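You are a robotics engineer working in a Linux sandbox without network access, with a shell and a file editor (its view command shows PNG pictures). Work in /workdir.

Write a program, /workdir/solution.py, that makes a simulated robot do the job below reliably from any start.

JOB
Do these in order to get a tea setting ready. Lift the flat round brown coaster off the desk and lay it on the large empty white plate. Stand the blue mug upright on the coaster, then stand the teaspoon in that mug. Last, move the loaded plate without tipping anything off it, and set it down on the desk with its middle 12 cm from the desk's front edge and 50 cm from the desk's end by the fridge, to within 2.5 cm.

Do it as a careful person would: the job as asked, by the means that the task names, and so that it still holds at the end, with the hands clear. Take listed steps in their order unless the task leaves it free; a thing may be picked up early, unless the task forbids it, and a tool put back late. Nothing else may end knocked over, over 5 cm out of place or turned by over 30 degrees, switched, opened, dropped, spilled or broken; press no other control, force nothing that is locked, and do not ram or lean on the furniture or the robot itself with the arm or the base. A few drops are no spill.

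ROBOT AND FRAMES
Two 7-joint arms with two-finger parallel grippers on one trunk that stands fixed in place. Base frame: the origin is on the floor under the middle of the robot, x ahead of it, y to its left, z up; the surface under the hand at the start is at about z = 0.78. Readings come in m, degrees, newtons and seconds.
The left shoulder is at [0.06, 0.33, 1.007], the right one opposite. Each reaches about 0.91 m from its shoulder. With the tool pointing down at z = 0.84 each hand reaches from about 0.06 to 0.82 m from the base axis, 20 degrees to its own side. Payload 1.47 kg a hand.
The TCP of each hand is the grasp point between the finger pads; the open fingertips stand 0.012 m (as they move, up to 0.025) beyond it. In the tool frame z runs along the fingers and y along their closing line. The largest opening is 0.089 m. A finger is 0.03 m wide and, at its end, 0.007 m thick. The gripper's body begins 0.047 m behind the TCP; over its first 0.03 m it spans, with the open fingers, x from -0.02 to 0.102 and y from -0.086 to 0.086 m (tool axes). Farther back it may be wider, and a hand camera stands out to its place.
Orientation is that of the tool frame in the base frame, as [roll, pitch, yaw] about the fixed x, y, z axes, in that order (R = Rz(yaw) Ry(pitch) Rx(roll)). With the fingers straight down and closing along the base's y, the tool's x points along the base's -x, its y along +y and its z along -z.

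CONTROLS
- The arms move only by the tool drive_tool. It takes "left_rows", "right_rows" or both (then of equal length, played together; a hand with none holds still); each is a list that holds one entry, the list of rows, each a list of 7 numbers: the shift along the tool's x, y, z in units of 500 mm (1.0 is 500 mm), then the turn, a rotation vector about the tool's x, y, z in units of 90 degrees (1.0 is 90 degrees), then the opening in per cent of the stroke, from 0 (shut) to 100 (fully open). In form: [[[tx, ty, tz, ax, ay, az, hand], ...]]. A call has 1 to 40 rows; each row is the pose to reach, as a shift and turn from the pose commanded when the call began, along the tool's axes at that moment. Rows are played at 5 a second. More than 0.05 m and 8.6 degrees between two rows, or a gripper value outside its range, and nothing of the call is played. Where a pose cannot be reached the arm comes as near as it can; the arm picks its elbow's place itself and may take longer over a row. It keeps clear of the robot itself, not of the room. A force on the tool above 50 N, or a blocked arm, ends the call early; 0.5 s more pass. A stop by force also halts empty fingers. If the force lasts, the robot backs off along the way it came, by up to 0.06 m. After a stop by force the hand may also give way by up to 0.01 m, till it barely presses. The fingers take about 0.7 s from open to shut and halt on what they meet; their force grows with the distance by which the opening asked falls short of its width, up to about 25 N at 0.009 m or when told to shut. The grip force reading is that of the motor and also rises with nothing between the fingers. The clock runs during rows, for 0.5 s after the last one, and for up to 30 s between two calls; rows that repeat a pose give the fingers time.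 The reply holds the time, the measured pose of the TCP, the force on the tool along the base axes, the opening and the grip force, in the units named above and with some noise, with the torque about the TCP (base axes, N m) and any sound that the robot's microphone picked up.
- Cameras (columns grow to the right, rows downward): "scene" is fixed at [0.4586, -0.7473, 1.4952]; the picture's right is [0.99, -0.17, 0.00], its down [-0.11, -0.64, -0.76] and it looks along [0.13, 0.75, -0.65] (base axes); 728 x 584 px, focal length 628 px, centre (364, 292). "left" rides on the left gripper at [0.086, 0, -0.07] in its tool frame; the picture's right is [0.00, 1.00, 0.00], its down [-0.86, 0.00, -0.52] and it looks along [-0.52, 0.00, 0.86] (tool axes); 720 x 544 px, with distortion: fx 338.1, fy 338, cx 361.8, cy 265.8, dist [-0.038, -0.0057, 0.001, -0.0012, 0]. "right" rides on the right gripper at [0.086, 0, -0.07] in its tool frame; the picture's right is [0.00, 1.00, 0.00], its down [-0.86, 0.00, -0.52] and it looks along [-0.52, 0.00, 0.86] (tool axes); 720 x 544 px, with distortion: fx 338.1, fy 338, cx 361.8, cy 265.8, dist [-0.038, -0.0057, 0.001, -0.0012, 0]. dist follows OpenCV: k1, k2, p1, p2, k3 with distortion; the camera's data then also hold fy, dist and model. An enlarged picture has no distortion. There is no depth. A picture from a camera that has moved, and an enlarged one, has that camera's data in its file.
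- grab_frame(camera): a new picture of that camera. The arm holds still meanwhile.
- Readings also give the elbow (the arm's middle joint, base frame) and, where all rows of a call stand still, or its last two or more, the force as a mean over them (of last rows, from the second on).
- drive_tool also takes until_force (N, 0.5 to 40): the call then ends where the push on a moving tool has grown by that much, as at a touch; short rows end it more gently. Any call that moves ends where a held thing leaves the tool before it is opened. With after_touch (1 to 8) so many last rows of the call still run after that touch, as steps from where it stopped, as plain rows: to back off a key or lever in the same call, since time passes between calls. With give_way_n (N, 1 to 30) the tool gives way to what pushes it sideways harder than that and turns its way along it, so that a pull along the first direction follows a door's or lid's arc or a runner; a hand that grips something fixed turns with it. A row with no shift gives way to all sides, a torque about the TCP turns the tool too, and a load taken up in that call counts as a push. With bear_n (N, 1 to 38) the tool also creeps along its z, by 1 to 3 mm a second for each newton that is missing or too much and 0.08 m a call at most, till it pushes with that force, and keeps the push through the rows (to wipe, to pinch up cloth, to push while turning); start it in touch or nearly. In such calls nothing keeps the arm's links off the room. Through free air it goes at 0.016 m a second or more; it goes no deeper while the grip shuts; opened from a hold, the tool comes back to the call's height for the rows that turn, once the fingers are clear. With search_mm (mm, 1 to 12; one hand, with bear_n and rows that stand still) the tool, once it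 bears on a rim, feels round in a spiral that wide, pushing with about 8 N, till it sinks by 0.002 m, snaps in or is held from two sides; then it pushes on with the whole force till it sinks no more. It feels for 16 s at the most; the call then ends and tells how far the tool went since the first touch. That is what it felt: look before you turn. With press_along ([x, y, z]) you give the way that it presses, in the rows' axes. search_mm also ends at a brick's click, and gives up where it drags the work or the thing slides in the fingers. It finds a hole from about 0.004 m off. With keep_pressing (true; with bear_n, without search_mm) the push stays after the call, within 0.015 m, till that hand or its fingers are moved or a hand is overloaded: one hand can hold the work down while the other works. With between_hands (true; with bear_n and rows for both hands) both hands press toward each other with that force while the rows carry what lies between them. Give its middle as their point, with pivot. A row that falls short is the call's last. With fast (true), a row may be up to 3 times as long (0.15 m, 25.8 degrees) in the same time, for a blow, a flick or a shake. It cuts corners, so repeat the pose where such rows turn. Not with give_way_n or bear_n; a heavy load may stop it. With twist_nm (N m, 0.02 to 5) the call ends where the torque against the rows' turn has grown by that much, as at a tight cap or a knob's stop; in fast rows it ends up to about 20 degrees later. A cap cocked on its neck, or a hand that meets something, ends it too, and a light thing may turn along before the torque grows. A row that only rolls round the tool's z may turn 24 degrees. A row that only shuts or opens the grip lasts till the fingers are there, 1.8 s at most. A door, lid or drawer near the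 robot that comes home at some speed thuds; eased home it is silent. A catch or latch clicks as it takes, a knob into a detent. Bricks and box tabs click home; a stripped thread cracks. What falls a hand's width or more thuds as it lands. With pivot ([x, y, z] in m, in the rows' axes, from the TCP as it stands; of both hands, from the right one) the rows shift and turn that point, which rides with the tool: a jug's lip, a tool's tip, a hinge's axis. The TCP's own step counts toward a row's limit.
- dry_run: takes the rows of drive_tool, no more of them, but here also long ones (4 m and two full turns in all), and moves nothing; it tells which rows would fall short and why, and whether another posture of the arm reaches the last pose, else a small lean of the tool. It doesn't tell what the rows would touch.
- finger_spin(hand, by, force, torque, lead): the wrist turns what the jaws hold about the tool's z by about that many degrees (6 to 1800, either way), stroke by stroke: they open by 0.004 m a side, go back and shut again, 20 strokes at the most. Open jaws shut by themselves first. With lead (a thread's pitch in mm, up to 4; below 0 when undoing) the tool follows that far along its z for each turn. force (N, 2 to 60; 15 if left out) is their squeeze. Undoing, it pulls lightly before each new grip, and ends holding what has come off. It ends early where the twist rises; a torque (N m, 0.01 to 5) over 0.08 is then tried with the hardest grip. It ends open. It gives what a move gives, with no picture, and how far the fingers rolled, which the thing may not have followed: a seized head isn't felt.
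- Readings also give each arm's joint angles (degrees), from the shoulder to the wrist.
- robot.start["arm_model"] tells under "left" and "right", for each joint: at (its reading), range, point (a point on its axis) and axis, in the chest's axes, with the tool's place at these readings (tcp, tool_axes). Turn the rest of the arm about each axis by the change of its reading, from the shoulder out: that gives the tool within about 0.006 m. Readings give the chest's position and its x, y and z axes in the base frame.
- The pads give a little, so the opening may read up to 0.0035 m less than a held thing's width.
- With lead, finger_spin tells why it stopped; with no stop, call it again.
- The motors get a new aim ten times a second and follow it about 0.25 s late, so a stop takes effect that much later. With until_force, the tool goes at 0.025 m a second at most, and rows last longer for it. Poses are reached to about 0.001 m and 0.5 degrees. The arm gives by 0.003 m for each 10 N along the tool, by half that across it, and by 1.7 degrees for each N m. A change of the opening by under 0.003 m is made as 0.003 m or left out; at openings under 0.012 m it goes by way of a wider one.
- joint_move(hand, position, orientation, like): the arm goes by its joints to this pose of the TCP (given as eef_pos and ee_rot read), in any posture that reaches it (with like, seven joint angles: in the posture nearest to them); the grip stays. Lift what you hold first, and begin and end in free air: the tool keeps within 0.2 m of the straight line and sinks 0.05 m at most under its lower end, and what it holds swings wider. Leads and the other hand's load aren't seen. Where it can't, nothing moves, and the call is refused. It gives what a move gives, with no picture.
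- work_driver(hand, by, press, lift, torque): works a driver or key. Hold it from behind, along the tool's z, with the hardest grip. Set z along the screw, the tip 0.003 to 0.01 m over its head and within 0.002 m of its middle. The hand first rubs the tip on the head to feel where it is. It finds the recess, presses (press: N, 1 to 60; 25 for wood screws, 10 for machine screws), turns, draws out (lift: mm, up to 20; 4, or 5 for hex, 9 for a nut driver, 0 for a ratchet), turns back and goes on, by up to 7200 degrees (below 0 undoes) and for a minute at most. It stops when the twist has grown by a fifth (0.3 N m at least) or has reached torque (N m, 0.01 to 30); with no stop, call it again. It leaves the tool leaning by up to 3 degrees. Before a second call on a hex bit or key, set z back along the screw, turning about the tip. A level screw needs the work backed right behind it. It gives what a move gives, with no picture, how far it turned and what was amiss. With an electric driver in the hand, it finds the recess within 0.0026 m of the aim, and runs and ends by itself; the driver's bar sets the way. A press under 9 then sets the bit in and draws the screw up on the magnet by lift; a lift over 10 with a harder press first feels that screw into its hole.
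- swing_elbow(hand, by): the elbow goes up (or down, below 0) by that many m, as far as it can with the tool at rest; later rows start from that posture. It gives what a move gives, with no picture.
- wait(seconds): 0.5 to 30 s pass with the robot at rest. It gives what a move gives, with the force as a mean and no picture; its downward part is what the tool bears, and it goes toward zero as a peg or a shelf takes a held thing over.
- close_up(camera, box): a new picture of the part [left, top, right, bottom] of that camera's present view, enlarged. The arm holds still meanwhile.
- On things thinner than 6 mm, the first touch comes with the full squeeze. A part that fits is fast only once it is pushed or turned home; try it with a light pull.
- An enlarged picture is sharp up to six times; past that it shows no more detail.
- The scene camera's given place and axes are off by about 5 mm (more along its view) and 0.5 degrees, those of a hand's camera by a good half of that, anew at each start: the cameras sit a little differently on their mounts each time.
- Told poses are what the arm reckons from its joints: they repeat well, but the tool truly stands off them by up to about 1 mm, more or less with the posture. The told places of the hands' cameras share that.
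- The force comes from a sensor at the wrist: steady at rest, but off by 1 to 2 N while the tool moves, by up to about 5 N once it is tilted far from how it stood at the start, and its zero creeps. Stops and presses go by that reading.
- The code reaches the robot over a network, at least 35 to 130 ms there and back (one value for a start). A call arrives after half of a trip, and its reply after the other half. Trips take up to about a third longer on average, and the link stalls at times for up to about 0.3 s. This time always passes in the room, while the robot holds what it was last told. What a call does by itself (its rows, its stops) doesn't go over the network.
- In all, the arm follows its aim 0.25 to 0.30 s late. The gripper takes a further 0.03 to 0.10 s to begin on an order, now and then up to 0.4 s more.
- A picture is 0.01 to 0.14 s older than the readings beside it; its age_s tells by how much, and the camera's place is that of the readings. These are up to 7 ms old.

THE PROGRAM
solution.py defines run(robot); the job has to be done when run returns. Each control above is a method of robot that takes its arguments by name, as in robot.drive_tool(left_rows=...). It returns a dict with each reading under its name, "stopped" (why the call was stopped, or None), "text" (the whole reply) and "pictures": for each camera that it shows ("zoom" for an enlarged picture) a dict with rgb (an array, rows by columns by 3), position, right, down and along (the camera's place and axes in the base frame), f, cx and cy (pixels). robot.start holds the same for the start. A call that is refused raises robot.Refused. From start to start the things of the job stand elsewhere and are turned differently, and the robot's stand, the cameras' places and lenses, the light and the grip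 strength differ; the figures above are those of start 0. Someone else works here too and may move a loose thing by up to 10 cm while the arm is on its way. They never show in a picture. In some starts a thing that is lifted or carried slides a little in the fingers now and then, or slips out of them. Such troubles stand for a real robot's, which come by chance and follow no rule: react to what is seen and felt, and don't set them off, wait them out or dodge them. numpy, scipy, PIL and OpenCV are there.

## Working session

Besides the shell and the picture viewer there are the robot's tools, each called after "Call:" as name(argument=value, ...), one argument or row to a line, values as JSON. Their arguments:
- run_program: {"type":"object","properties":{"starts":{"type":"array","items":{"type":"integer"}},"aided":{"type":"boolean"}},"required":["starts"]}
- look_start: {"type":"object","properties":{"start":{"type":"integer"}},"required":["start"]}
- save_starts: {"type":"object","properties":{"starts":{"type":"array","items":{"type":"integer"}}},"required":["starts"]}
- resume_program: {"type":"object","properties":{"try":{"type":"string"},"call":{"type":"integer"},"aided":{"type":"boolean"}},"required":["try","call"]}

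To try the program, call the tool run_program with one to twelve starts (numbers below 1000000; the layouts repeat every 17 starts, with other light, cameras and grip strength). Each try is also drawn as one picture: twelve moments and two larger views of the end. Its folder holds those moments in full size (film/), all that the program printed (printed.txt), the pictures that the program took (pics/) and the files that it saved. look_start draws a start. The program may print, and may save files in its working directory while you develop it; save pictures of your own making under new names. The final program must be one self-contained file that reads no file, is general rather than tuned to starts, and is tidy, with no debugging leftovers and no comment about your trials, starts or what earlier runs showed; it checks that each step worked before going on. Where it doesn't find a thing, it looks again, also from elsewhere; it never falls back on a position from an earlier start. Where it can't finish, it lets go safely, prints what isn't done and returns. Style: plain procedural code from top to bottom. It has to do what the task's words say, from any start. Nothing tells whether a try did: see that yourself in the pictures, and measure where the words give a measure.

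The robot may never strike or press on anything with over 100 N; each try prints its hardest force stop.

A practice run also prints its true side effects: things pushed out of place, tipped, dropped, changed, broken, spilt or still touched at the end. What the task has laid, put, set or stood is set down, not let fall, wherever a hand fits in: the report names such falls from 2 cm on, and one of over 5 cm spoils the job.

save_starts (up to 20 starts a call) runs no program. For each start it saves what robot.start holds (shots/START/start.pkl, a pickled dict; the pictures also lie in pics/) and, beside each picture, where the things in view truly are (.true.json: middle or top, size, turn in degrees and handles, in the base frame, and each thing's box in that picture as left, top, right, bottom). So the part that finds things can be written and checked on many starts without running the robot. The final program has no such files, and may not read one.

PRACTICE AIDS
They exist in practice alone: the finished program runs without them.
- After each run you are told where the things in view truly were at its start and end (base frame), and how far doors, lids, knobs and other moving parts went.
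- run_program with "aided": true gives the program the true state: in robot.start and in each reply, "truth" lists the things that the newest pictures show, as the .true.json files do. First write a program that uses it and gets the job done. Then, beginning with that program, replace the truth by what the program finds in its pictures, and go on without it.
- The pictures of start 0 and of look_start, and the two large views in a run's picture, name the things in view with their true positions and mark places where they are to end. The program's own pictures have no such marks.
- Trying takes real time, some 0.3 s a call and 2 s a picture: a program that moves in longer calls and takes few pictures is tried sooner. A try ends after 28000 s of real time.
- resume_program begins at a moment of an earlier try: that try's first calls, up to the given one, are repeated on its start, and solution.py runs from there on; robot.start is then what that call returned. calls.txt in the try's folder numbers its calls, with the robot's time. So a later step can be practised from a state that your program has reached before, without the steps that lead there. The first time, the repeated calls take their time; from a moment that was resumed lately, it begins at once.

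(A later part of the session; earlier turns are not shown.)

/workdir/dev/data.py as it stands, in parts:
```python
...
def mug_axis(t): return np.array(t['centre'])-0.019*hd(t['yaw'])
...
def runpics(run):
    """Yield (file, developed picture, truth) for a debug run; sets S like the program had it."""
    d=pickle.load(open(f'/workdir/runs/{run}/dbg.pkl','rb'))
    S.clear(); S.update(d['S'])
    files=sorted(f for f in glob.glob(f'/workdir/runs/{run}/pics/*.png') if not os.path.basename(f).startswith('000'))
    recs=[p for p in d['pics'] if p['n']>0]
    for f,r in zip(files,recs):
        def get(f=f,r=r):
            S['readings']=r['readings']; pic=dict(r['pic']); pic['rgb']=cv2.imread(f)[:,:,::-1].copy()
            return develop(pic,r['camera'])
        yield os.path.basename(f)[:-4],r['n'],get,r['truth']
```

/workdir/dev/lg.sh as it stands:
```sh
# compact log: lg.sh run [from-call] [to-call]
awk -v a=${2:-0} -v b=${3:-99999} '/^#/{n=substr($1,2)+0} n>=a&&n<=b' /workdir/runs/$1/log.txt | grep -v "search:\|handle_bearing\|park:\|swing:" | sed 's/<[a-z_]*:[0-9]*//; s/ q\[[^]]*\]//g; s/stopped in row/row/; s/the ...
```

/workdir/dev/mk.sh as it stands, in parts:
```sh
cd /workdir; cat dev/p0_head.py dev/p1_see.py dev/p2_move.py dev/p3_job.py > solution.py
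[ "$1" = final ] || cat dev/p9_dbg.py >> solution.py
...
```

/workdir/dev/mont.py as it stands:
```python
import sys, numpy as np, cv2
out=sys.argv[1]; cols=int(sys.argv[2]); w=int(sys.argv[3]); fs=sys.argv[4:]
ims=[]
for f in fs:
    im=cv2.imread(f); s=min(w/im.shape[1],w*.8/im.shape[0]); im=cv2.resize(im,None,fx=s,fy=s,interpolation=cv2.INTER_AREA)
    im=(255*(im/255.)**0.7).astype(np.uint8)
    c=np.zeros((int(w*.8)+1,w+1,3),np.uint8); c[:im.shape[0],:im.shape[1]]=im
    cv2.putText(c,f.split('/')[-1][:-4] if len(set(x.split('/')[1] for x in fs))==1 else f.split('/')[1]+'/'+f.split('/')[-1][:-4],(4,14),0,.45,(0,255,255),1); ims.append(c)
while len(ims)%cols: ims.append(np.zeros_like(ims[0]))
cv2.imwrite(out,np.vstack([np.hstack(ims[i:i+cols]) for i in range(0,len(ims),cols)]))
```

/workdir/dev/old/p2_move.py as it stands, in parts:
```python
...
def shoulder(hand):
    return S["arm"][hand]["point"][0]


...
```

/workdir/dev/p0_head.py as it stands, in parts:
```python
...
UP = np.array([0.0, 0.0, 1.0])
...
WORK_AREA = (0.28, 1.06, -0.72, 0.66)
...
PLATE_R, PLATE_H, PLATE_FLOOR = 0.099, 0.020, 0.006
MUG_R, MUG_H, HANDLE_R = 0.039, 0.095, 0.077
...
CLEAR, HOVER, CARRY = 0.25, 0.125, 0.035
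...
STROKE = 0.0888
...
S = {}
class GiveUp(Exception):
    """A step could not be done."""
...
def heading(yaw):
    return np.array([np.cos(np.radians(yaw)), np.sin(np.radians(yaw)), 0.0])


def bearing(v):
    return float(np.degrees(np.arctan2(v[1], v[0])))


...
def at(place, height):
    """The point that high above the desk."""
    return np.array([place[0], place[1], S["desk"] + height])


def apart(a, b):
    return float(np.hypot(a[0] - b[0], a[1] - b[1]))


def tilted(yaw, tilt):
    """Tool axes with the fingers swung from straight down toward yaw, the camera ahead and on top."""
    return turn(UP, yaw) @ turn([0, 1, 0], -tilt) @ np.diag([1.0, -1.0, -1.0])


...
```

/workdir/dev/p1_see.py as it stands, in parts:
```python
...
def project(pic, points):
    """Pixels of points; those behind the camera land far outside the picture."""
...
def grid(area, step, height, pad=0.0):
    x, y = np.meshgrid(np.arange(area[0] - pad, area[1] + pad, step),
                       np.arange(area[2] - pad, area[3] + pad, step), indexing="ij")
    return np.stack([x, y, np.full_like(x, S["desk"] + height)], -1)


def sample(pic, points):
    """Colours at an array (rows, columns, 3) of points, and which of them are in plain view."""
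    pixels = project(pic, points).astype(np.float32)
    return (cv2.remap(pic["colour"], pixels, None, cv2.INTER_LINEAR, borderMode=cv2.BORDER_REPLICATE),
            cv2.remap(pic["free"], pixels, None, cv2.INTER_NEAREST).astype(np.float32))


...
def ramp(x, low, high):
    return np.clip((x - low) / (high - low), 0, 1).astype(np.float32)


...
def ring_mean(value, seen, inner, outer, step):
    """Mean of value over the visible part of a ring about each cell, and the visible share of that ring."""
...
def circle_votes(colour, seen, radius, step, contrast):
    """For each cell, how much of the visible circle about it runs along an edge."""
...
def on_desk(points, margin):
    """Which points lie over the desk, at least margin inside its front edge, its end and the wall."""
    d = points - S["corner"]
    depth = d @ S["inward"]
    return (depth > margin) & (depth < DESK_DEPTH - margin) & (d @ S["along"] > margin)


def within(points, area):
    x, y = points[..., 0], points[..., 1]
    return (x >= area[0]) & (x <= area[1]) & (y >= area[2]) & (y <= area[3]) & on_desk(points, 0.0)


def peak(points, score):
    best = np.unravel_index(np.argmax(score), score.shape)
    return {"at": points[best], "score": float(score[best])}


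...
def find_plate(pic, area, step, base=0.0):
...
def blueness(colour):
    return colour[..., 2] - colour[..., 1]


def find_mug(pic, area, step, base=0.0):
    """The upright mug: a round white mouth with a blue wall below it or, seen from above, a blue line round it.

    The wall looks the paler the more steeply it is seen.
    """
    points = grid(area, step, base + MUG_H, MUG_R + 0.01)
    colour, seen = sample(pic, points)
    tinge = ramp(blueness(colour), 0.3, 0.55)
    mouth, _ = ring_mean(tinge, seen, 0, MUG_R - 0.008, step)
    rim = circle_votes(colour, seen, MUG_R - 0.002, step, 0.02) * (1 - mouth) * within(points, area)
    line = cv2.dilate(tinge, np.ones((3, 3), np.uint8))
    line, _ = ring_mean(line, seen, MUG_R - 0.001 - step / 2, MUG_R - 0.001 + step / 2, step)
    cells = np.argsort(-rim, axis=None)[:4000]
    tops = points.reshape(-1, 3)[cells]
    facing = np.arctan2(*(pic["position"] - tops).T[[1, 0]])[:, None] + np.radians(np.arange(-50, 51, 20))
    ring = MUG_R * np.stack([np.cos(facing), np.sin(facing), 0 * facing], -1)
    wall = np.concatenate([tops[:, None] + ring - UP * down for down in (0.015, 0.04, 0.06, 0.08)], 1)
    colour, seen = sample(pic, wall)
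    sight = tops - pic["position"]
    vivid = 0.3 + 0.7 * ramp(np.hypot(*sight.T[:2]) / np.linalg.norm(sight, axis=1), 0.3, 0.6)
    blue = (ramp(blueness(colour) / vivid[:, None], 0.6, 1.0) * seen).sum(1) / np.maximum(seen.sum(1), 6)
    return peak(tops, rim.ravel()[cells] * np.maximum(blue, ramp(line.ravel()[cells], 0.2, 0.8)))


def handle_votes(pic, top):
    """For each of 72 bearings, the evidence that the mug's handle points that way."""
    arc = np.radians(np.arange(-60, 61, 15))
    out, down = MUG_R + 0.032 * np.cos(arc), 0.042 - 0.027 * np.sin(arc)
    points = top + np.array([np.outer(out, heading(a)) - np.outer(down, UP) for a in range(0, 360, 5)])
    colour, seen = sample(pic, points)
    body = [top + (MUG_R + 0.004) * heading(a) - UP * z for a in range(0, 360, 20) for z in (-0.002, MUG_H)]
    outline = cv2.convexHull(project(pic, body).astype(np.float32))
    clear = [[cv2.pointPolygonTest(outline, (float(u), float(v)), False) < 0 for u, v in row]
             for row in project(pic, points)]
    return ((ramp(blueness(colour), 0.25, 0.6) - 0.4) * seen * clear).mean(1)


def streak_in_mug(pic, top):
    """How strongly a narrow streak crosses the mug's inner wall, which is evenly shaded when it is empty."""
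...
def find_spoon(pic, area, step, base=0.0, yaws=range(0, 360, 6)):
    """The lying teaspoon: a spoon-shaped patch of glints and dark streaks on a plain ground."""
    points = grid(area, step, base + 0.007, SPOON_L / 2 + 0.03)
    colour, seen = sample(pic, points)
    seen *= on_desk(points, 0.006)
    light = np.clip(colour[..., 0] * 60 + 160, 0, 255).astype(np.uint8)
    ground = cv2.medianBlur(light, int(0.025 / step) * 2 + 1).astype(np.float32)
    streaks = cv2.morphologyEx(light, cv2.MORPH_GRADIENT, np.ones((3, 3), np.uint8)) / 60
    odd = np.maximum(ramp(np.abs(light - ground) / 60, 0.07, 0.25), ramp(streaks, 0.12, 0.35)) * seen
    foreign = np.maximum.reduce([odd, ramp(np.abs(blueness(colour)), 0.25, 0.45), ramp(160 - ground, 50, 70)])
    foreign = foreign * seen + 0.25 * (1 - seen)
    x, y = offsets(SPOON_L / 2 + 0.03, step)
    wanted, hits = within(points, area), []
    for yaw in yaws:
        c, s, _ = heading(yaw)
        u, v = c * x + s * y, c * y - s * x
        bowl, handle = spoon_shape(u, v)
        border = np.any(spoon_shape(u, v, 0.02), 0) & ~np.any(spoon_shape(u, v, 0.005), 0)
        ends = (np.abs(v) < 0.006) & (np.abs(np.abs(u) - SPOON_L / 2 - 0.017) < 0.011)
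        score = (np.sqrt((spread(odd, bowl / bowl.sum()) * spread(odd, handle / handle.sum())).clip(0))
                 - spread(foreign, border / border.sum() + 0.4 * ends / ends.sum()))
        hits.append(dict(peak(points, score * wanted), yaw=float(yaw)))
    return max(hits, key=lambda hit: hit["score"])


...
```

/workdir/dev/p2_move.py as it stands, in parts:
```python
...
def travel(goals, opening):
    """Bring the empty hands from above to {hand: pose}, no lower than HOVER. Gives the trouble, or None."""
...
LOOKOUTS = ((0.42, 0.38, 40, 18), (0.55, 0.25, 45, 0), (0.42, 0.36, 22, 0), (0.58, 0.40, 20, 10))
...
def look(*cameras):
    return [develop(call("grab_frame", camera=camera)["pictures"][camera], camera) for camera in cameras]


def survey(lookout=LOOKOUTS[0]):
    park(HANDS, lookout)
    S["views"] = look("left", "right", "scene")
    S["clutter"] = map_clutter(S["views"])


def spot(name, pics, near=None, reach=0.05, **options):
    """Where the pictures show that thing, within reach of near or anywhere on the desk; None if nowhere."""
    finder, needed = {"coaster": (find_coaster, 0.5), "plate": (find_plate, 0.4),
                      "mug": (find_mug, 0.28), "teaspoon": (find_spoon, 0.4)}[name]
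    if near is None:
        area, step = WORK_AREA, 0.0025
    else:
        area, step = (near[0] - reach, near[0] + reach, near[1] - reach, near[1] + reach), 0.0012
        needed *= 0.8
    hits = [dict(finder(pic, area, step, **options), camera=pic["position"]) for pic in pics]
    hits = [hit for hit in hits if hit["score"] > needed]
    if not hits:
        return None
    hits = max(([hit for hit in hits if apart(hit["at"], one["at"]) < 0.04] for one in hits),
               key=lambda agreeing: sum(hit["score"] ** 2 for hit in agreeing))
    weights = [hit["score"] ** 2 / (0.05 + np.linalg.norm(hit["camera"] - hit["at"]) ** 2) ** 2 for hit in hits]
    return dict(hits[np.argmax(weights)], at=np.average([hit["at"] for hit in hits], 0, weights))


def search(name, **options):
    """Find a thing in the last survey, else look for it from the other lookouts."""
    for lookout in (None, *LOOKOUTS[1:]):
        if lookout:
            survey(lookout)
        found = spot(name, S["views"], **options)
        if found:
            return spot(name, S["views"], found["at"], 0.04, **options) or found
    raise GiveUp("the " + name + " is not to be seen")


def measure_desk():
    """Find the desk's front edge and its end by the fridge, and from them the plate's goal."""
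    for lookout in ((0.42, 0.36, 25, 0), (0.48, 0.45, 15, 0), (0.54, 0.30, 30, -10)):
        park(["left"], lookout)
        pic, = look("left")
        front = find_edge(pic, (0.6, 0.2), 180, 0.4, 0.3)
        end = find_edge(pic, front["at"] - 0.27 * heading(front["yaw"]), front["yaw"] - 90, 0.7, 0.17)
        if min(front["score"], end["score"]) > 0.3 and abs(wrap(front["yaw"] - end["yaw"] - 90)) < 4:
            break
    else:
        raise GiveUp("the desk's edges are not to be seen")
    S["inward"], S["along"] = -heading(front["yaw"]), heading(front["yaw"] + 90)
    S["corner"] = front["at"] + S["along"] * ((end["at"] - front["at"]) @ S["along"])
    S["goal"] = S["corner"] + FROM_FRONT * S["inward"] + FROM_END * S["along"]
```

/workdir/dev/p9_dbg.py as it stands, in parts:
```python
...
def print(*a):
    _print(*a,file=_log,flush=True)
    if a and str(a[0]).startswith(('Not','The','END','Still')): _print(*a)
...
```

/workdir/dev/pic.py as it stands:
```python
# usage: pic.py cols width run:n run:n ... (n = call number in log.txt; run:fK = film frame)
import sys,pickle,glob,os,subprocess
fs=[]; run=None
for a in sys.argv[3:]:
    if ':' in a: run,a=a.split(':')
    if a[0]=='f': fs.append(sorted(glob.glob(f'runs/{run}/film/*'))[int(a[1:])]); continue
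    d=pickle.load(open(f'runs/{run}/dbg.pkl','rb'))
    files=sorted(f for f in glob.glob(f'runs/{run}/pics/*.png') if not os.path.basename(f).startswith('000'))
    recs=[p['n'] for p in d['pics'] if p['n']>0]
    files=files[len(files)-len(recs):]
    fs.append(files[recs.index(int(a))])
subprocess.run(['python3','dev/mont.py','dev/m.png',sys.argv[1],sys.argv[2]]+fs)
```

View /workdir/dev/m.png

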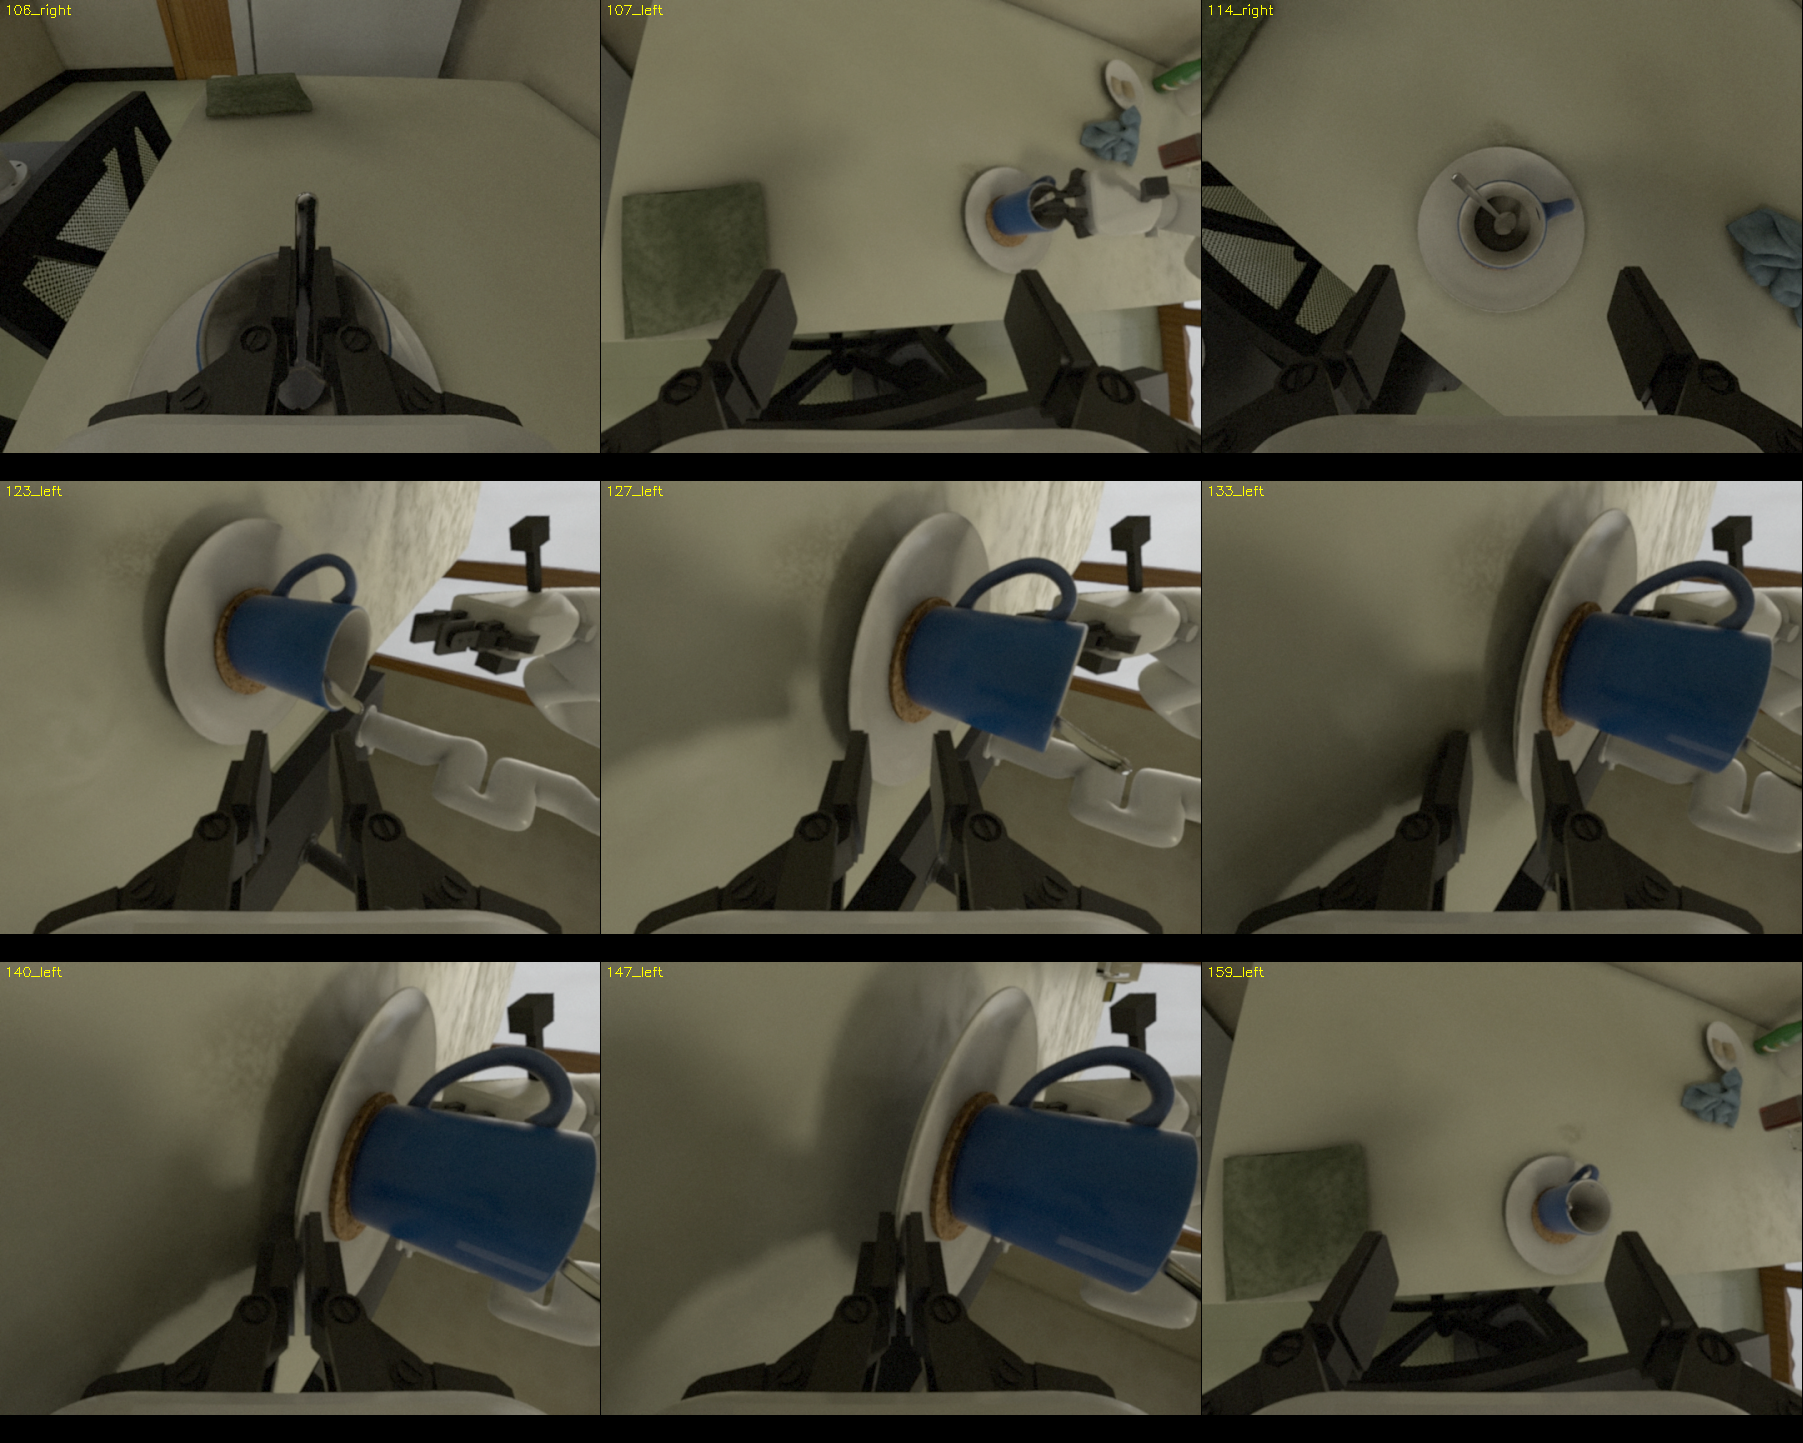

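```bash
cd /workdir; grep -n "T teaspoon \[0.72" -A1 runs/016_start13/log.txt | cut -c1-150;  grep "^#221" runs/016_start13/log.txt | cut -c1-160; python3 dev/pic.py 3 520 016_start13:192 193 223 224 117 228 && echo ok
```

```text
248:      T teaspoon [0.72, -0.036, 0.866] -90.0 tilt 73 [0.796, 0.935]
249-#173 t342 insert_spoon:1014<stand_spoon:1035 l p[0.7098 -0.0325 1.0073] F[0.6 0.4 -0.1] o0.0031 q[-27 64 71 85 24 29 -92] 
--
252:      T teaspoon [0.726, -0.034, 0.862] -139.0 tilt 67 [0.794, 0.93]
253-#175 t349 grip:506<stand_spoon:1036 l p[0.7104 -0.0325 0.9034] F[0.5 0.3 3.0] o0.0240 q[-26 75 70 85 22 25 -101] 
254:      T teaspoon [0.724, -0.035, 0.861] -153.0 tilt 64 [0.794, 0.928]
255-#176 t352 stand_spoon:1037<run:1110 l p[0.6980 0.0337 0.9398] F[0.5 0.3 0.0] o0.0252 q[-38 69 72 94 22 29 -100] 
#221 t422 feel_down:516<settle_pair:725 l p[0.7261 0.0768 0.8169] F[1.0 0.5 2.4] o0.0269 q[-15 77 50 51 7 67 -9] STOP stopped in row 4 (left hand): the force onTraceback (most recent call last):
  File "/workdir/dev/pic.py", line 11, in <module>
    fs.append(files[recs.index(int(a))])
                    ~~~~~~~~~~^^^^^^^^
ValueError: 228 is not in list
```

```bash
cd /workdir; sed -i 's/fs.append(files\[recs.index(int(a))\])/fs.append(files[min(range(len(recs)),key=lambda i:(abs(recs[i]-int(a)),-recs[i]))])/' dev/pic.py; python3 dev/pic.py 3 520 016_start13:192 193 223 224 117 229; W=150 sh dev/lg.sh 016_start13 150 180 | grep -v "LOW\|rise\|choose" | head -40
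```

```text
#150 t287 grip:506 l p[0.4432 0.6076 0.8417] F[0.0 0.1 0.2] o0.0300 
#158 t308 travel:559 l p[0.4417 0.6060 0.9301] F[0.2 0.7 0.4] o0.0595 
   see teaspoon take_spoon:958 l #159 [0.417 0.598] 0.37 err [-296 624] yaw -91
#160 t312 take_spoon:962 l p[0.4410 0.6029 0.8549] F[0.3 0.6 0.3] o0.0595 
   see teaspoon take_spoon:958 l #161 [0.416 0.597] 0.35 err [-297 623] yaw -91
#162 t315 take_spoon:962 l p[0.4406 0.6026 0.8171] F[-0.1 0.3 0.5] o0.0449 
#163 t317 grip:506 l p[0.4404 0.6025 0.8171] F[0.3 0.0 1.0] o0.0197 
#164 t318 feel_down:516 l p[0.4405 0.6024 0.8150] F[-0.1 0.0 2.3] o0.0197 STOP row 4 (left hand): touch
#165 t319 grip:506 l p[0.4406 0.6021 0.8149] F[0.1 0.2 2.1] o0.0031 
#166 t321 take_spoon:968 l p[0.4407 0.6020 0.8447] F[0.0 0.3 0.4] o0.0031 
#167 t327 insert_spoon:1003 l p[0.6943 0.1968 0.8303] F[-0.2 0.6 0.3] o0.0031 
#168 t332 insert_spoon:1003 l p[0.6665 0.1551 0.8301] F[0.2 0.7 0.5] o0.0031 
#169 t336 insert_spoon:1004 l p[0.6509 0.2402 0.9108] F[0.6 0.4 0.0] o0.0031 
#170 t339 insert_spoon:1007 l p[0.6813 0.0974 1.0078] F[0.5 0.5 0.0] o0.0031 
   see mug insert_spoon:1009 lr #172 [0.710 -0.035] 0.67 err [2 8]
      T teaspoon [0.72, -0.036, 0.866] -90.0 tilt 73 [0.796, 0.935]
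#173 t342 insert_spoon:1014 l p[0.7098 -0.0325 1.0073] F[0.6 0.4 -0.1] o0.0031 
      T teaspoon [0.73, -0.036, 0.862] -115.0 tilt 67 [0.794, 0.93]
#174 t348 insert_spoon:1016 l p[0.7103 -0.0325 0.9017] F[1.1 -0.3 1.3] o0.0031 STOP row 28 (left hand): touch
      T teaspoon [0.726, -0.034, 0.862] -139.0 tilt 67 [0.794, 0.93]
#175 t349 grip:506 l p[0.7104 -0.0325 0.9034] F[0.5 0.3 3.0] o0.0240 
      T teaspoon [0.724, -0.035, 0.861] -153.0 tilt 64 [0.794, 0.928]
#176 t352 stand_spoon:1037 l p[0.6980 0.0337 0.9398] F[0.5 0.3 0.0] o0.0252 
#179 t358 travel:559 l p[0.6770 -0.0214 1.0305] F[0.4 0.3 0.1] o0.0888 
   see mug spoon_in_mug:1026 l #180 [0.710 -0.043] 0.60 err [1 0]
```

View /workdir/dev/m.png

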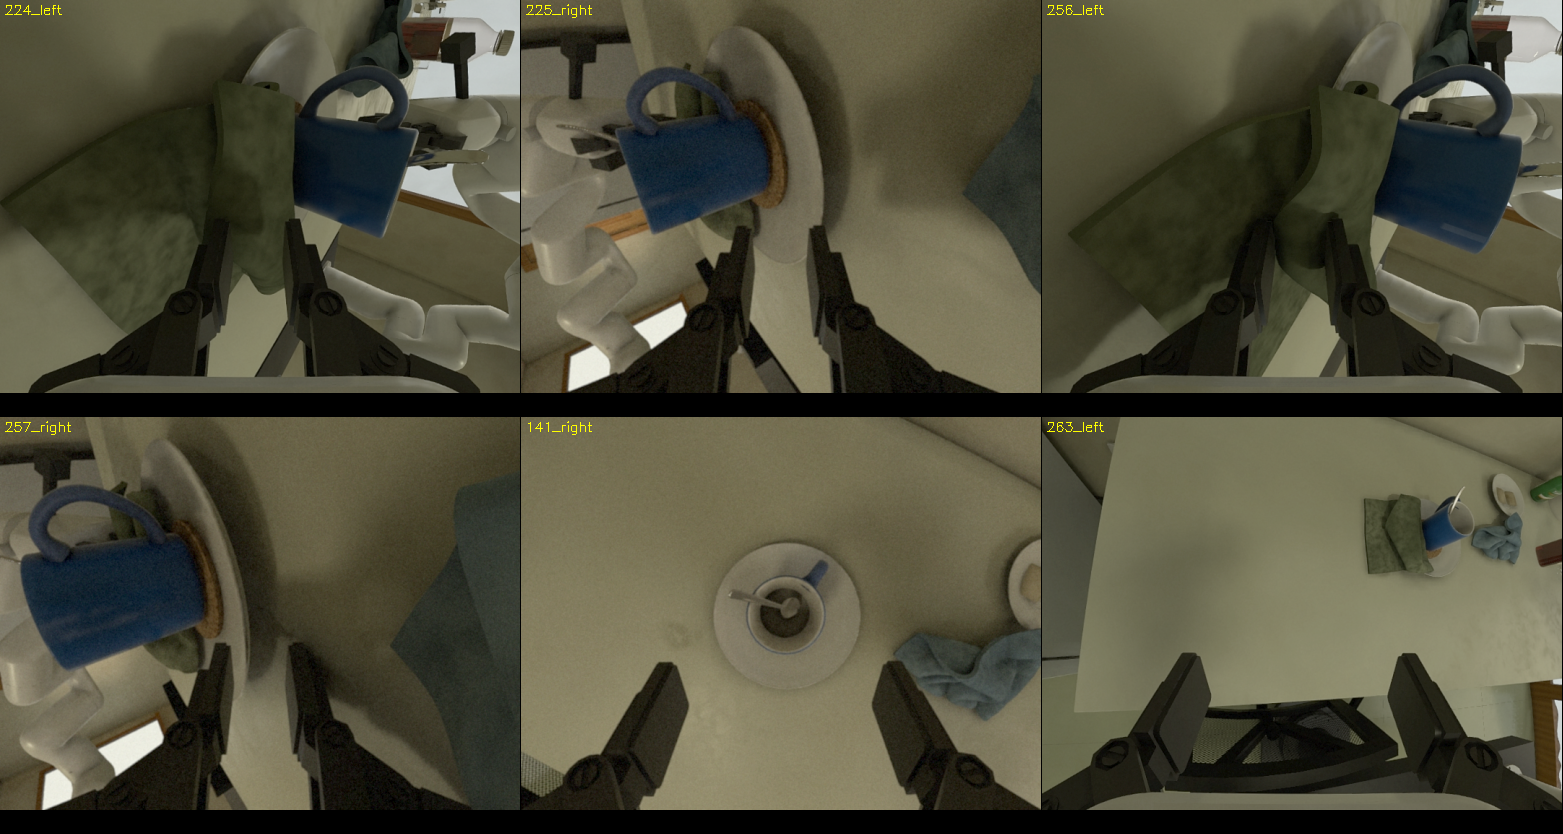

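```bash
cd /workdir; nproc; cat > dev/t13.py <<'E'
import sys
for f in('p0_head','p1_see','p2_move','p3_job','data'): exec(open(f'dev/{f}.py').read())
from multiprocessing import Pool
cv2.setNumThreads(1)
def job(a):
    run,lo,hi=a; out=[]
    for name,n,get,T in runpics(run):
        if not lo<=n<=hi: continue
        pic=get(); t=T['teaspoon']; c=np.array(t['centre']); lying=c[2]<0.8
        h=find_spoon(pic,WORK_AREA,0.0025)
        tr=find_spoon(pic,(c[0]-.02,c[0]+.02,c[1]-.02,c[1]+.02),0.0025) if lying else None
        out.append('%s:%s'%(name[4],('T%.2f'%h['score'] if lying and apart(h['at'],c)<0.03 else 'F%.2f(%.2f,%.2f)'%(h['score'],*h['at'][:2])+(' t%.2f'%tr['score'] if tr else ''))))
    return run,out
jobs=[(f'012_start{k}' if k<9 else f'013_start{k}',7,9) for k in range(17)]+[('016_start0',90,92),('016_start2',111,113),('016_start3',104,106),('016_start12',93,95),('016_start13',120,122),('015_start1',135,137)]
with Pool(4) as p:
    for r,o in p.map(job,jobs): print(r,*o)
E
time python3 dev/t13.py; grep -h "see teaspoon take" runs/01[56]*/log.txt | awk '{print $(NF-5),$(NF-3),$(NF-2)}' | tr '\n' ';'
```

```text
2
012_start0 l:T0.76 r:T0.93 s:T0.86
012_start1 l:T0.80 r:T0.93 s:F0.49(0.63,0.11) t0.45
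012_start2 l:T0.91 r:T0.95 s:T0.89
012_start3 l:T0.65 r:T0.86 s:F0.67(0.67,-0.08) t0.55
012_start4 l:T0.86 r:T0.93 s:T0.94
012_start5 l:T0.73 r:T0.92 s:T0.87
012_start6 l:T0.69 r:T0.85 s:T0.91
012_start7 l:T0.75 r:T0.92 s:T0.80
012_start8 l:T0.69 r:T0.88 s:T0.78
013_start9 l:T0.69 r:T0.80 s:T0.74
013_start10 l:T0.69 r:T0.82 s:T0.90
013_start11 l:T0.67 r:T0.94 s:T0.91
013_start12 l:T0.84 r:T0.77 s:F0.79(0.41,-0.18) t0.70
013_start13 l:T0.88 r:T0.93 s:T0.86
013_start14 l:T0.86 r:T0.95 s:T0.90
013_start15 l:T0.73 r:T0.94 s:T0.91
013_start16 l:T0.90 r:T0.92 s:T0.84
016_start0 l:F0.58(0.57,0.06) r:F0.59(0.53,-0.10) s:F0.59(0.55,-0.12)
016_start2 l:F0.64(0.57,0.04) r:F0.60(0.52,0.20) s:F0.58(0.49,-0.09)
016_start3 l:F0.59(0.53,-0.02) r:F0.60(0.59,-0.17) s:F0.62(0.53,-0.16)
016_start12 l:F0.61(0.66,-0.00) r:F0.61(0.65,-0.06) s:F0.62(0.92,-0.35)
016_start13 l:F0.60(0.69,0.04) r:F0.63(0.78,-0.11) s:F0.69(0.43,0.57)
015_start1 l:F0.59(0.56,0.20) r:F0.57(0.53,0.11) s:F0.53(0.53,0.12)
0.93 [1 5];0.87 [-1 6];0.96 [1 -3];0.95 [-0 -3];see take_spoon:958<stand_spoon:1035 r;see take_spoon:958<stand_spoon:1035 r;see take_spoon:958<stand_spoon:1035 r;see take_spoon:958<stand_spoon:1035 l;see take_spoon:958<stand_spoon:1035 r;see take_spoon:958<stand_spoon:1035 r;see take_spoon:958<stand_spoon:1035 l;0.90 [-0 4];0.80 [0 3];see take_spoon:958<stand_spoon:1035 r;0.95 [4 2];0.93 [3 3];0.95 [4 2];see take_spoon:958<stand_spoon:1035 r;0.96 [2 2];0.92 [2 2];0.46 [-248 632];0.50 [-244 631];0.48 [-250 632];0.51 [-245 631];0.37 [-296 624];0.35 [-297 623];0.97 [3 -1];0.95 [4 -3];0.56 [78 6];0.56 [79 5];0.57 [78 5];0.56 [78 5];0.57 [78 6];0.56 [78 5];0.56 [79 5];0.76 [-3 3];0.69 [-3 4];see take_spoon:958<stand_spoon:1035 r;see take_spoon:958<stand_spoon:1035 r;see take_spoon:958<stand_spoon:1035 r;see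 take_spoon:958<stand_spoon:1035 r;see take_spoon:958<stand_spoon:1035 r;see take_spoon:958<stand_spoon:1035 r;see take_spoon:958<stand_spoon:1035 r;0.90 [-0 -1];0.85 [-1 -1];
real	1m4.413s
user	2m5.463s
sys	0m0.996s
```

```bash
cd /workdir; cat > dev/t14.py <<'E'
import sys
for f in('p0_head','p1_see','p2_move','p3_job','data'): exec(open(f'dev/{f}.py').read())
from multiprocessing import Pool
cv2.setNumThreads(1)
def patch(pic,h):
    u,v=np.meshgrid(np.arange(-0.1,0.1,0.001),np.arange(-0.04,0.04,0.001))
    P=h['at']+u[...,None]*heading(h['yaw'])+v[...,None]*heading(h['yaw']+90)
    im=cv2.remap(pic['rgb'],project(pic,P).astype(np.float32),None,cv2.INTER_LINEAR); im=(255*(im/255.)**0.7).astype(np.uint8)[...,::-1].copy()
    cv2.putText(im,'%s %.2f'%(h['k'],h['score']),(2,12),0,.4,(0,255,255) if h['k'][0]=='T' else (0,0,255),1); return im
def job(a):
    run,ns=a; out=[]
    for name,n,get,T in runpics(run):
        if n not in ns: continue
        pic=get(); t=T['teaspoon']; c=np.array(t['centre']); lying=c[2]<0.8
        if lying:
            h=find_spoon(pic,(c[0]-.03,c[0]+.03,c[1]-.03,c[1]+.03),0.0025); h['k']='T'+name[4]
        else:
            h=find_spoon(pic,WORK_AREA,0.0025); h['k']='F'+name[4]
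        out.append(patch(pic,h))
    return out
import re
def close(run): return [int(m) for m in re.findall(r'see teaspoon take\S+ \w #(\d+) \S+ \S+ \S+ err \[-?\d -?\d\]',open(f'runs/{run}/log.txt').read())]
jobs=[(f'012_start{k}' if k<9 else f'013_start{k}',(7,8,9)) for k in (0,1,3,6,8,9,10,12)]+[(r,close(r)) for r in ('015_start1','016_start0','016_start2','016_start3','016_start7','016_start12','016_start13')]+[('016_start0',(90,91,92)),('016_start2',(111,112,113,116)),('016_start3',(104,105,106)),('016_start12',(93,94,95)),('016_start13',(120,121,122,125)),('015_start1',(135,136,137))]
with Pool(2) as p: ims=sum(p.map(job,jobs),[])
while len(ims)%8: ims.append(ims[0]*0)
cv2.imwrite('dev/m.png',np.vstack([np.hstack(ims[i:i+8]) for i in range(0,len(ims),8)]))
E
time python3 dev/t14.py
```

```text
real	0m23.192s
user	0m43.517s
sys	0m0.479s
```

View /workdir/dev/m.png

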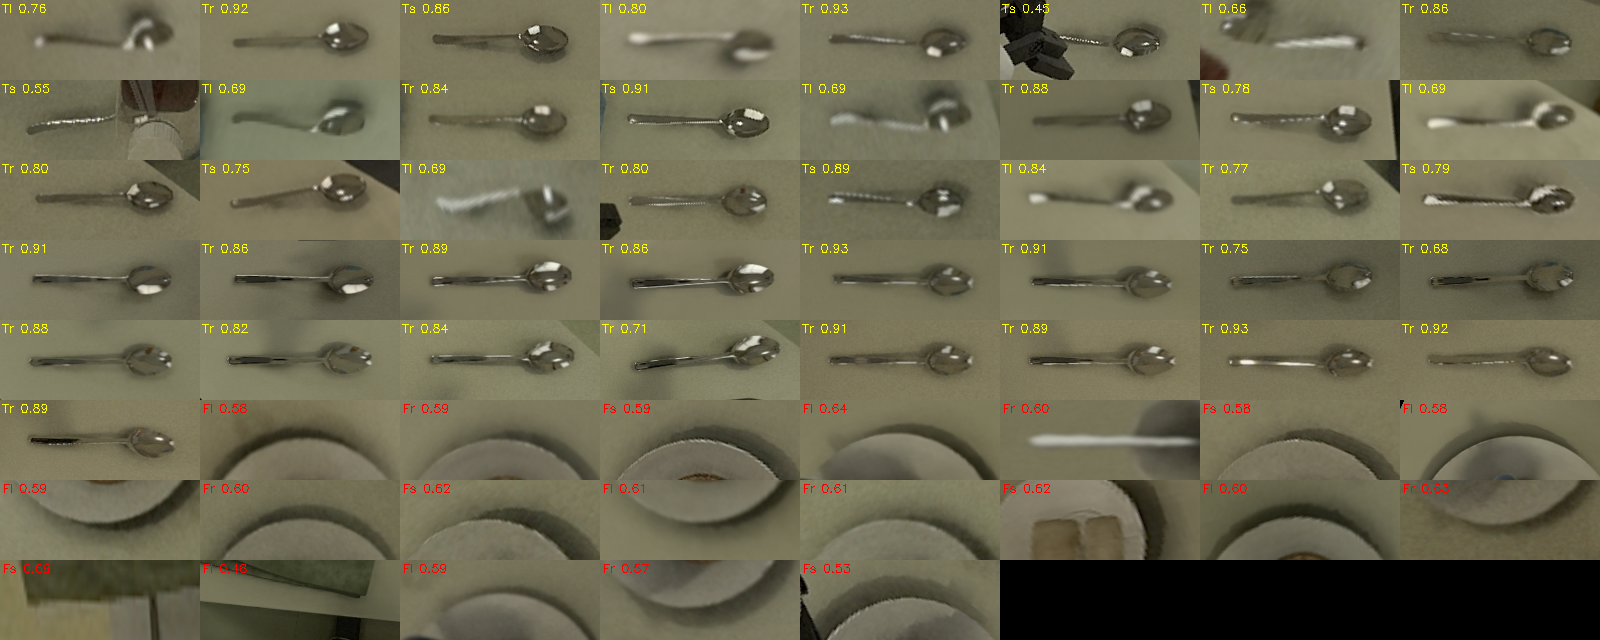

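```bash
cd /workdir; python3 - <<'E'
s=open('dev/p1_see.py').read()
a=s.index("def find_mug"); b=s.index("def handle_votes")
s=s[:a]+'''def find_mug(pic, area, step, base=0.0):
    """The upright mug: a round white mouth over a blue wall, which pales and then hides as it is seen from above."""
    points = grid(area, step, base + MUG_H, MUG_R + 0.01)
    colour, seen = sample(pic, points)
    tinted, _ = ring_mean(ramp(np.abs(blueness(colour) - 0.1), 0.2, 0.45), seen, 0, MUG_R - 0.008, step)
    rim = circle_votes(colour, seen, MUG_R - 0.002, step, 0.02) * (1 - tinted) * within(points, area)
    cells = np.argsort(-rim, axis=None)[:4000]
    tops = points.reshape(-1, 3)[cells]
    sight = pic["position"] - tops
    slant = np.hypot(*sight.T[:2]) / np.linalg.norm(sight, axis=1)
    facing = np.arctan2(sight[:, 1], sight[:, 0])[:, None] + np.radians(np.arange(-50, 51, 20))
    ring = MUG_R * np.stack([np.cos(facing), np.sin(facing), 0 * facing], -1)
    colour, seen = sample(pic, np.hstack([tops[:, None] + ring - UP * down for down in (0.015, 0.04, 0.06, 0.08)]))
    vivid = 0.3 + 0.7 * ramp(slant, 0.3, 0.6)[:, None]
    blue = (ramp(blueness(colour) / vivid, 0.6, 1.0) * seen).sum(1) / np.maximum(seen.sum(1), 6)
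    return peak(tops, rim.ravel()[cells] * np.maximum(blue, 0.7 * ramp(-slant, -0.35, -0.2)))


'''+s[b:]
s=s.replace('''    """The lying teaspoon: a spoon-shaped patch of glints and dark streaks on a plain ground."""''','''    """The lying teaspoon: a spoon-shaped patch of glints and dark streaks, other than the plate's rim and shadow."""''')
s=s.replace('''    seen *= on_desk(points, 0.006)
''','''    seen *= on_desk(points, 0.006) & (np.abs(np.hypot(*(points - S["last"]["plate"]).T[:2]).T - PLATE_R - 0.006) > 0.011)
''')
open('dev/p1_see.py','w').write(s)

s=open('dev/p2_move.py').read()
a=s.index("def spot("); b=s.index("def measure_desk")
s=s[:a]+'''def spot(name, pics, near=None, reach=0.05, **options):
    """Where the pictures show that thing, within reach of near or anywhere on the desk; None if nowhere."""
    finder, in_passing, up_close = {"coaster": (find_coaster, 0.5, 0.4), "plate": (find_plate, 0.4, 0.3),
                                    "mug": (find_mug, 0.33, 0.25), "teaspoon": (find_spoon, 0.63, 0.58)}[name]
    area = WORK_AREA if near is None else (near[0] - reach, near[0] + reach, near[1] - reach, near[1] + reach)
    step, needed = (0.0025, in_passing) if area[1] - area[0] > 0.15 else (0.0012, up_close)
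    hits = [dict(finder(pic, area, step, **options), camera=pic["position"]) for pic in pics]
    hits = [hit for hit in hits if hit["score"] > needed]
    if not hits:
        return None
    hits = max(([hit for hit in hits if apart(hit["at"], one["at"]) < 0.04] for one in hits),
               key=lambda agreeing: sum(hit["score"] ** 2 for hit in agreeing))
    weights = [hit["score"] ** 2 / (0.05 + np.linalg.norm(hit["camera"] - hit["at"]) ** 2) ** 2 for hit in hits]
    return dict(hits[np.argmax(weights)], at=np.average([hit["at"] for hit in hits], 0, weights))


def search(name, **options):
    """Find a thing in the last survey, else from the other lookouts; round about its last place, if it has one."""
    for lookout in (None, *LOOKOUTS[1:]):
        if lookout:
            survey(lookout)
        found = spot(name, S["views"], S["last"].get(name), 0.15 if name == "plate" else 0.35, **options)
        if found:
            found = spot(name, S["views"], found["at"], 0.04, **options) or found
            S["last"][name] = found["at"]
            return found
    raise GiveUp("the " + name + " is not to be seen")


def look_down(hand, place):
    """A picture from straight above that place."""
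    yaw = bearing(place - shoulder(hand))
    travel({hand: (at(place, CLEAR) - 0.038 * heading(yaw), tilted(yaw, 31))}, STROKE)
    return look(hand)


'''+s[b:]
open('dev/p2_move.py','w').write(s)
E
cat > dev/t15.py <<'E'
import sys,re
for f in('p0_head','p1_see','p2_move','p3_job','data'): exec(open(f'dev/{f}.py').read())
from multiprocessing import Pool
cv2.setNumThreads(1)
def job(run):
    L=open(f'runs/{run}/log.txt').read(); out=[]
    tops=[int(x) for x in re.findall(r'see mug spoon_in_mug\S+ \w #(\d+)',L)]
    near=[int(x) for x in re.findall(r'see mug (?:take_mug|carry_mug|insert_spoon)\S+ \w #(\d+)',L)]+[int(x)-1 for x in re.findall(r'see mug (?:take_mug|carry_mug|insert_spoon)\S+ \w\w #(\d+)',L)]
    for name,n,get,T in runpics(run):
        if n not in tops+near+[7,8,9]: continue
        pic=get(); m=mug_axis(T['mug']); base=T['mug']['foot_top_z'][0]-0.78
        h=find_mug(pic,WORK_AREA,0.0025) if n<10 else find_mug(pic,(m[0]-.05,m[0]+.05,m[1]-.05,m[1]+.05),0.0012,base)
        o='%s%d %.2f e%.0f'%(name[4],n,h['score'],apart(h['at'],m)*1000)
        if n in tops:
            pl=find_plate(pic,(m[0]-.05,m[0]+.05,m[1]-.05,m[1]+.05),0.0012)
            o+=' PL %.2f e%.0f streak %.2f %s'%(pl['score'],apart(pl['at'],T['side plate']['centre'])*1000,streak_in_mug(pic,h['at']),'IN' if T['teaspoon']['centre'][2]>0.82 else 'empty')
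        out.append(o)
    return run,out
runs=sys.argv[1:] or [r for r in sorted(os.listdir('runs')) if r[:3] in('012','013','015','016')]
with Pool(2) as p:
    for r,o in p.map(job,runs): print(r,' | '.join(o))
E
sed -i "s/S.clear(); S.update(d\['S'\])/S.clear(); S.update(d['S']); S['last']={'plate':np.array(d['pics'][-1]['truth']['side plate']['centre'])}/" dev/data.py
sed -i "s/L=open(f'runs\/{run}\/log.txt').read()/L=open(f'runs\/{run}\/log.txt').read() if os.path.exists(f'runs\/{run}\/log.txt') else ''/" dev/t15.py
python3 dev/t15.py; python3 dev/t13.py
```

```text
012_start0 l7 0.28 e614 | r8 0.58 e8 | s9 0.70 e23
012_start1 l7 0.56 e1 | r8 0.61 e2 | s9 0.62 e20
012_start2 l7 0.20 e499 | r8 0.64 e3 | s9 0.64 e7
012_start3 l7 0.65 e11 | r8 0.65 e6 | s9 0.69 e14
012_start4 l7 0.61 e3 | r8 0.53 e6 | s9 0.57 e1
012_start5 l7 0.69 e7 | r8 0.56 e8 | s9 0.60 e7
012_start6 l7 0.68 e4 | r8 0.60 e10 | s9 0.70 e5
012_start7 l7 0.14 e626 | r8 0.67 e2 | s9 0.65 e9
012_start8 l7 0.27 e573 | r8 0.46 e3 | s9 0.68 e20
013_start10 l7 0.62 e12 | r8 0.59 e6 | s9 0.59 e24
013_start11 l7 0.56 e5 | r8 0.53 e11 | s9 0.59 e5
013_start12 l7 0.44 e3 | r8 0.63 e18 | s9 0.58 e20
013_start13 l7 0.40 e2 | r8 0.69 e10 | s9 0.66 e12
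013_start14 l7 0.43 e4 | r8 0.66 e5 | s9 0.68 e11
013_start15 l7 0.62 e3 | r8 0.59 e0 | s9 0.59 e14
013_start16 l7 0.66 e3 | r8 0.71 e4 | s9 0.68 e11
013_start9 l7 0.66 e6 | r8 0.60 e2 | s9 0.60 e9
015_start1 l7 0.57 e1 | r8 0.63 e2 | s9 0.62 e20 | l43 0.44 e3 | l45 0.26 e2 | l47 0.22 e3 | l49 0.12 e3 | l56 0.14 e4 | l59 0.15 e2 | r83 0.01 e54
016_start0 l7 0.30 e614 | r8 0.60 e6 | s9 0.70 e23 | l39 0.43 e3 | l41 0.32 e3 | l43 0.37 e3 | l45 0.48 e3 | l51 0.37 e2 | r63 0.40 e3 PL 0.85 e4 streak 0.07 empty | r78 0.06 e55 | r87 0.38 e3 PL 0.85 e4 streak 0.20 IN
016_start12 l7 0.44 e3 | r8 0.62 e18 | s9 0.58 e20 | l42 0.44 e3 | l44 0.34 e5 | l46 0.31 e5 | l48 0.22 e1 | l54 0.26 e5 | r66 0.37 e2 PL 0.65 e4 streak 0.12 empty | r81 0.28 e2 | r90 0.37 e3 PL 0.69 e4 streak 0.32 IN
016_start13 l7 0.40 e2 | r8 0.68 e10 | s9 0.66 e12 | l39 0.47 e3 | l41 0.34 e3 | l43 0.29 e5 | l45 0.20 e3 | l51 0.30 e7 | r63 0.33 e2 PL 0.77 e3 streak 0.13 empty | r108 0.19 e2 | r117 0.34 e3 PL 0.77 e3 streak 0.43 IN | l171 0.00 e19 | l180 0.40 e1 PL 0.52 e1 streak 0.18 IN
016_start2 l7 0.20 e499 | r8 0.66 e3 | s9 0.64 e7 | l60 0.40 e3 | l62 0.25 e4 | l64 0.30 e6 | l66 0.30 e7 | l72 0.42 e13 | r84 0.42 e3 PL 0.83 e2 streak 0.08 empty | r99 0.06 e7 | r108 0.40 e4 PL 0.83 e2 streak 0.14 IN
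016_start3 l7 0.65 e11 | r8 0.64 e9 | s9 0.69 e14 | l40 0.34 e8 | l42 0.36 e8 | l52 0.37 e7 | l54 0.34 e2 | l56 0.30 e2 | l58 0.22 e3 | l64 0.28 e5 | r76 0.40 e4 PL 0.78 e3 streak 0.13 empty | r92 0.07 e12 | r101 0.39 e4 PL 0.79 e3 streak 0.23 IN
016_start7 l7 0.14 e549 | r8 0.71 e2 | s9 0.65 e9 | l40 0.49 e8 | l42 0.32 e3 | l44 0.43 e3 | l46 0.53 e3 | l52 0.39 e17 | r64 0.40 e1 PL 0.86 e2 streak 0.07 empty | r79 0.13 e3 | r88 0.37 e1 PL 0.86 e2 streak 0.19 IN
012_start0 l:T0.76 r:T0.93 s:T0.86
012_start1 l:T0.80 r:T0.93 s:F0.49(0.38,0.54) t0.45
012_start2 l:T0.91 r:T0.95 s:T0.89
012_start3 l:T0.65 r:T0.86 s:T0.56
012_start4 l:T0.86 r:T0.93 s:T0.94
012_start5 l:T0.73 r:T0.92 s:T0.87
012_start6 l:T0.69 r:T0.85 s:T0.91
012_start7 l:T0.75 r:T0.92 s:T0.80
012_start8 l:T0.69 r:T0.88 s:T0.78
013_start9 l:T0.69 r:T0.80 s:T0.74
013_start10 l:T0.69 r:T0.82 s:T0.90
013_start11 l:T0.67 r:T0.94 s:T0.91
013_start12 l:T0.84 r:T0.77 s:F0.79(0.41,-0.18) t0.70
013_start13 l:T0.88 r:T0.93 s:T0.86
013_start14 l:T0.86 r:T0.95 s:T0.90
013_start15 l:T0.73 r:T0.94 s:T0.91
013_start16 l:T0.90 r:T0.92 s:T0.84
016_start0 l:F0.48(0.42,0.59) r:F0.67(0.65,0.15) s:F0.57(0.46,0.39)
016_start2 l:F0.59(0.49,0.65) r:F0.73(0.52,0.20) s:F0.52(0.42,0.63)
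016_start3 l:F0.50(0.94,-0.43) r:F0.69(0.66,0.09) s:F0.62(0.56,0.11)
016_start12 l:F0.52(0.49,0.65) r:F0.49(0.75,-0.52) s:F0.62(0.92,-0.35)
016_start13 l:F0.53(0.92,-0.37) r:F0.60(0.79,0.13) s:F0.69(0.43,0.57)
015_start1 l:F0.49(0.95,-0.55) r:F0.55(0.76,-0.49) s:F0.52(0.49,0.38)
```

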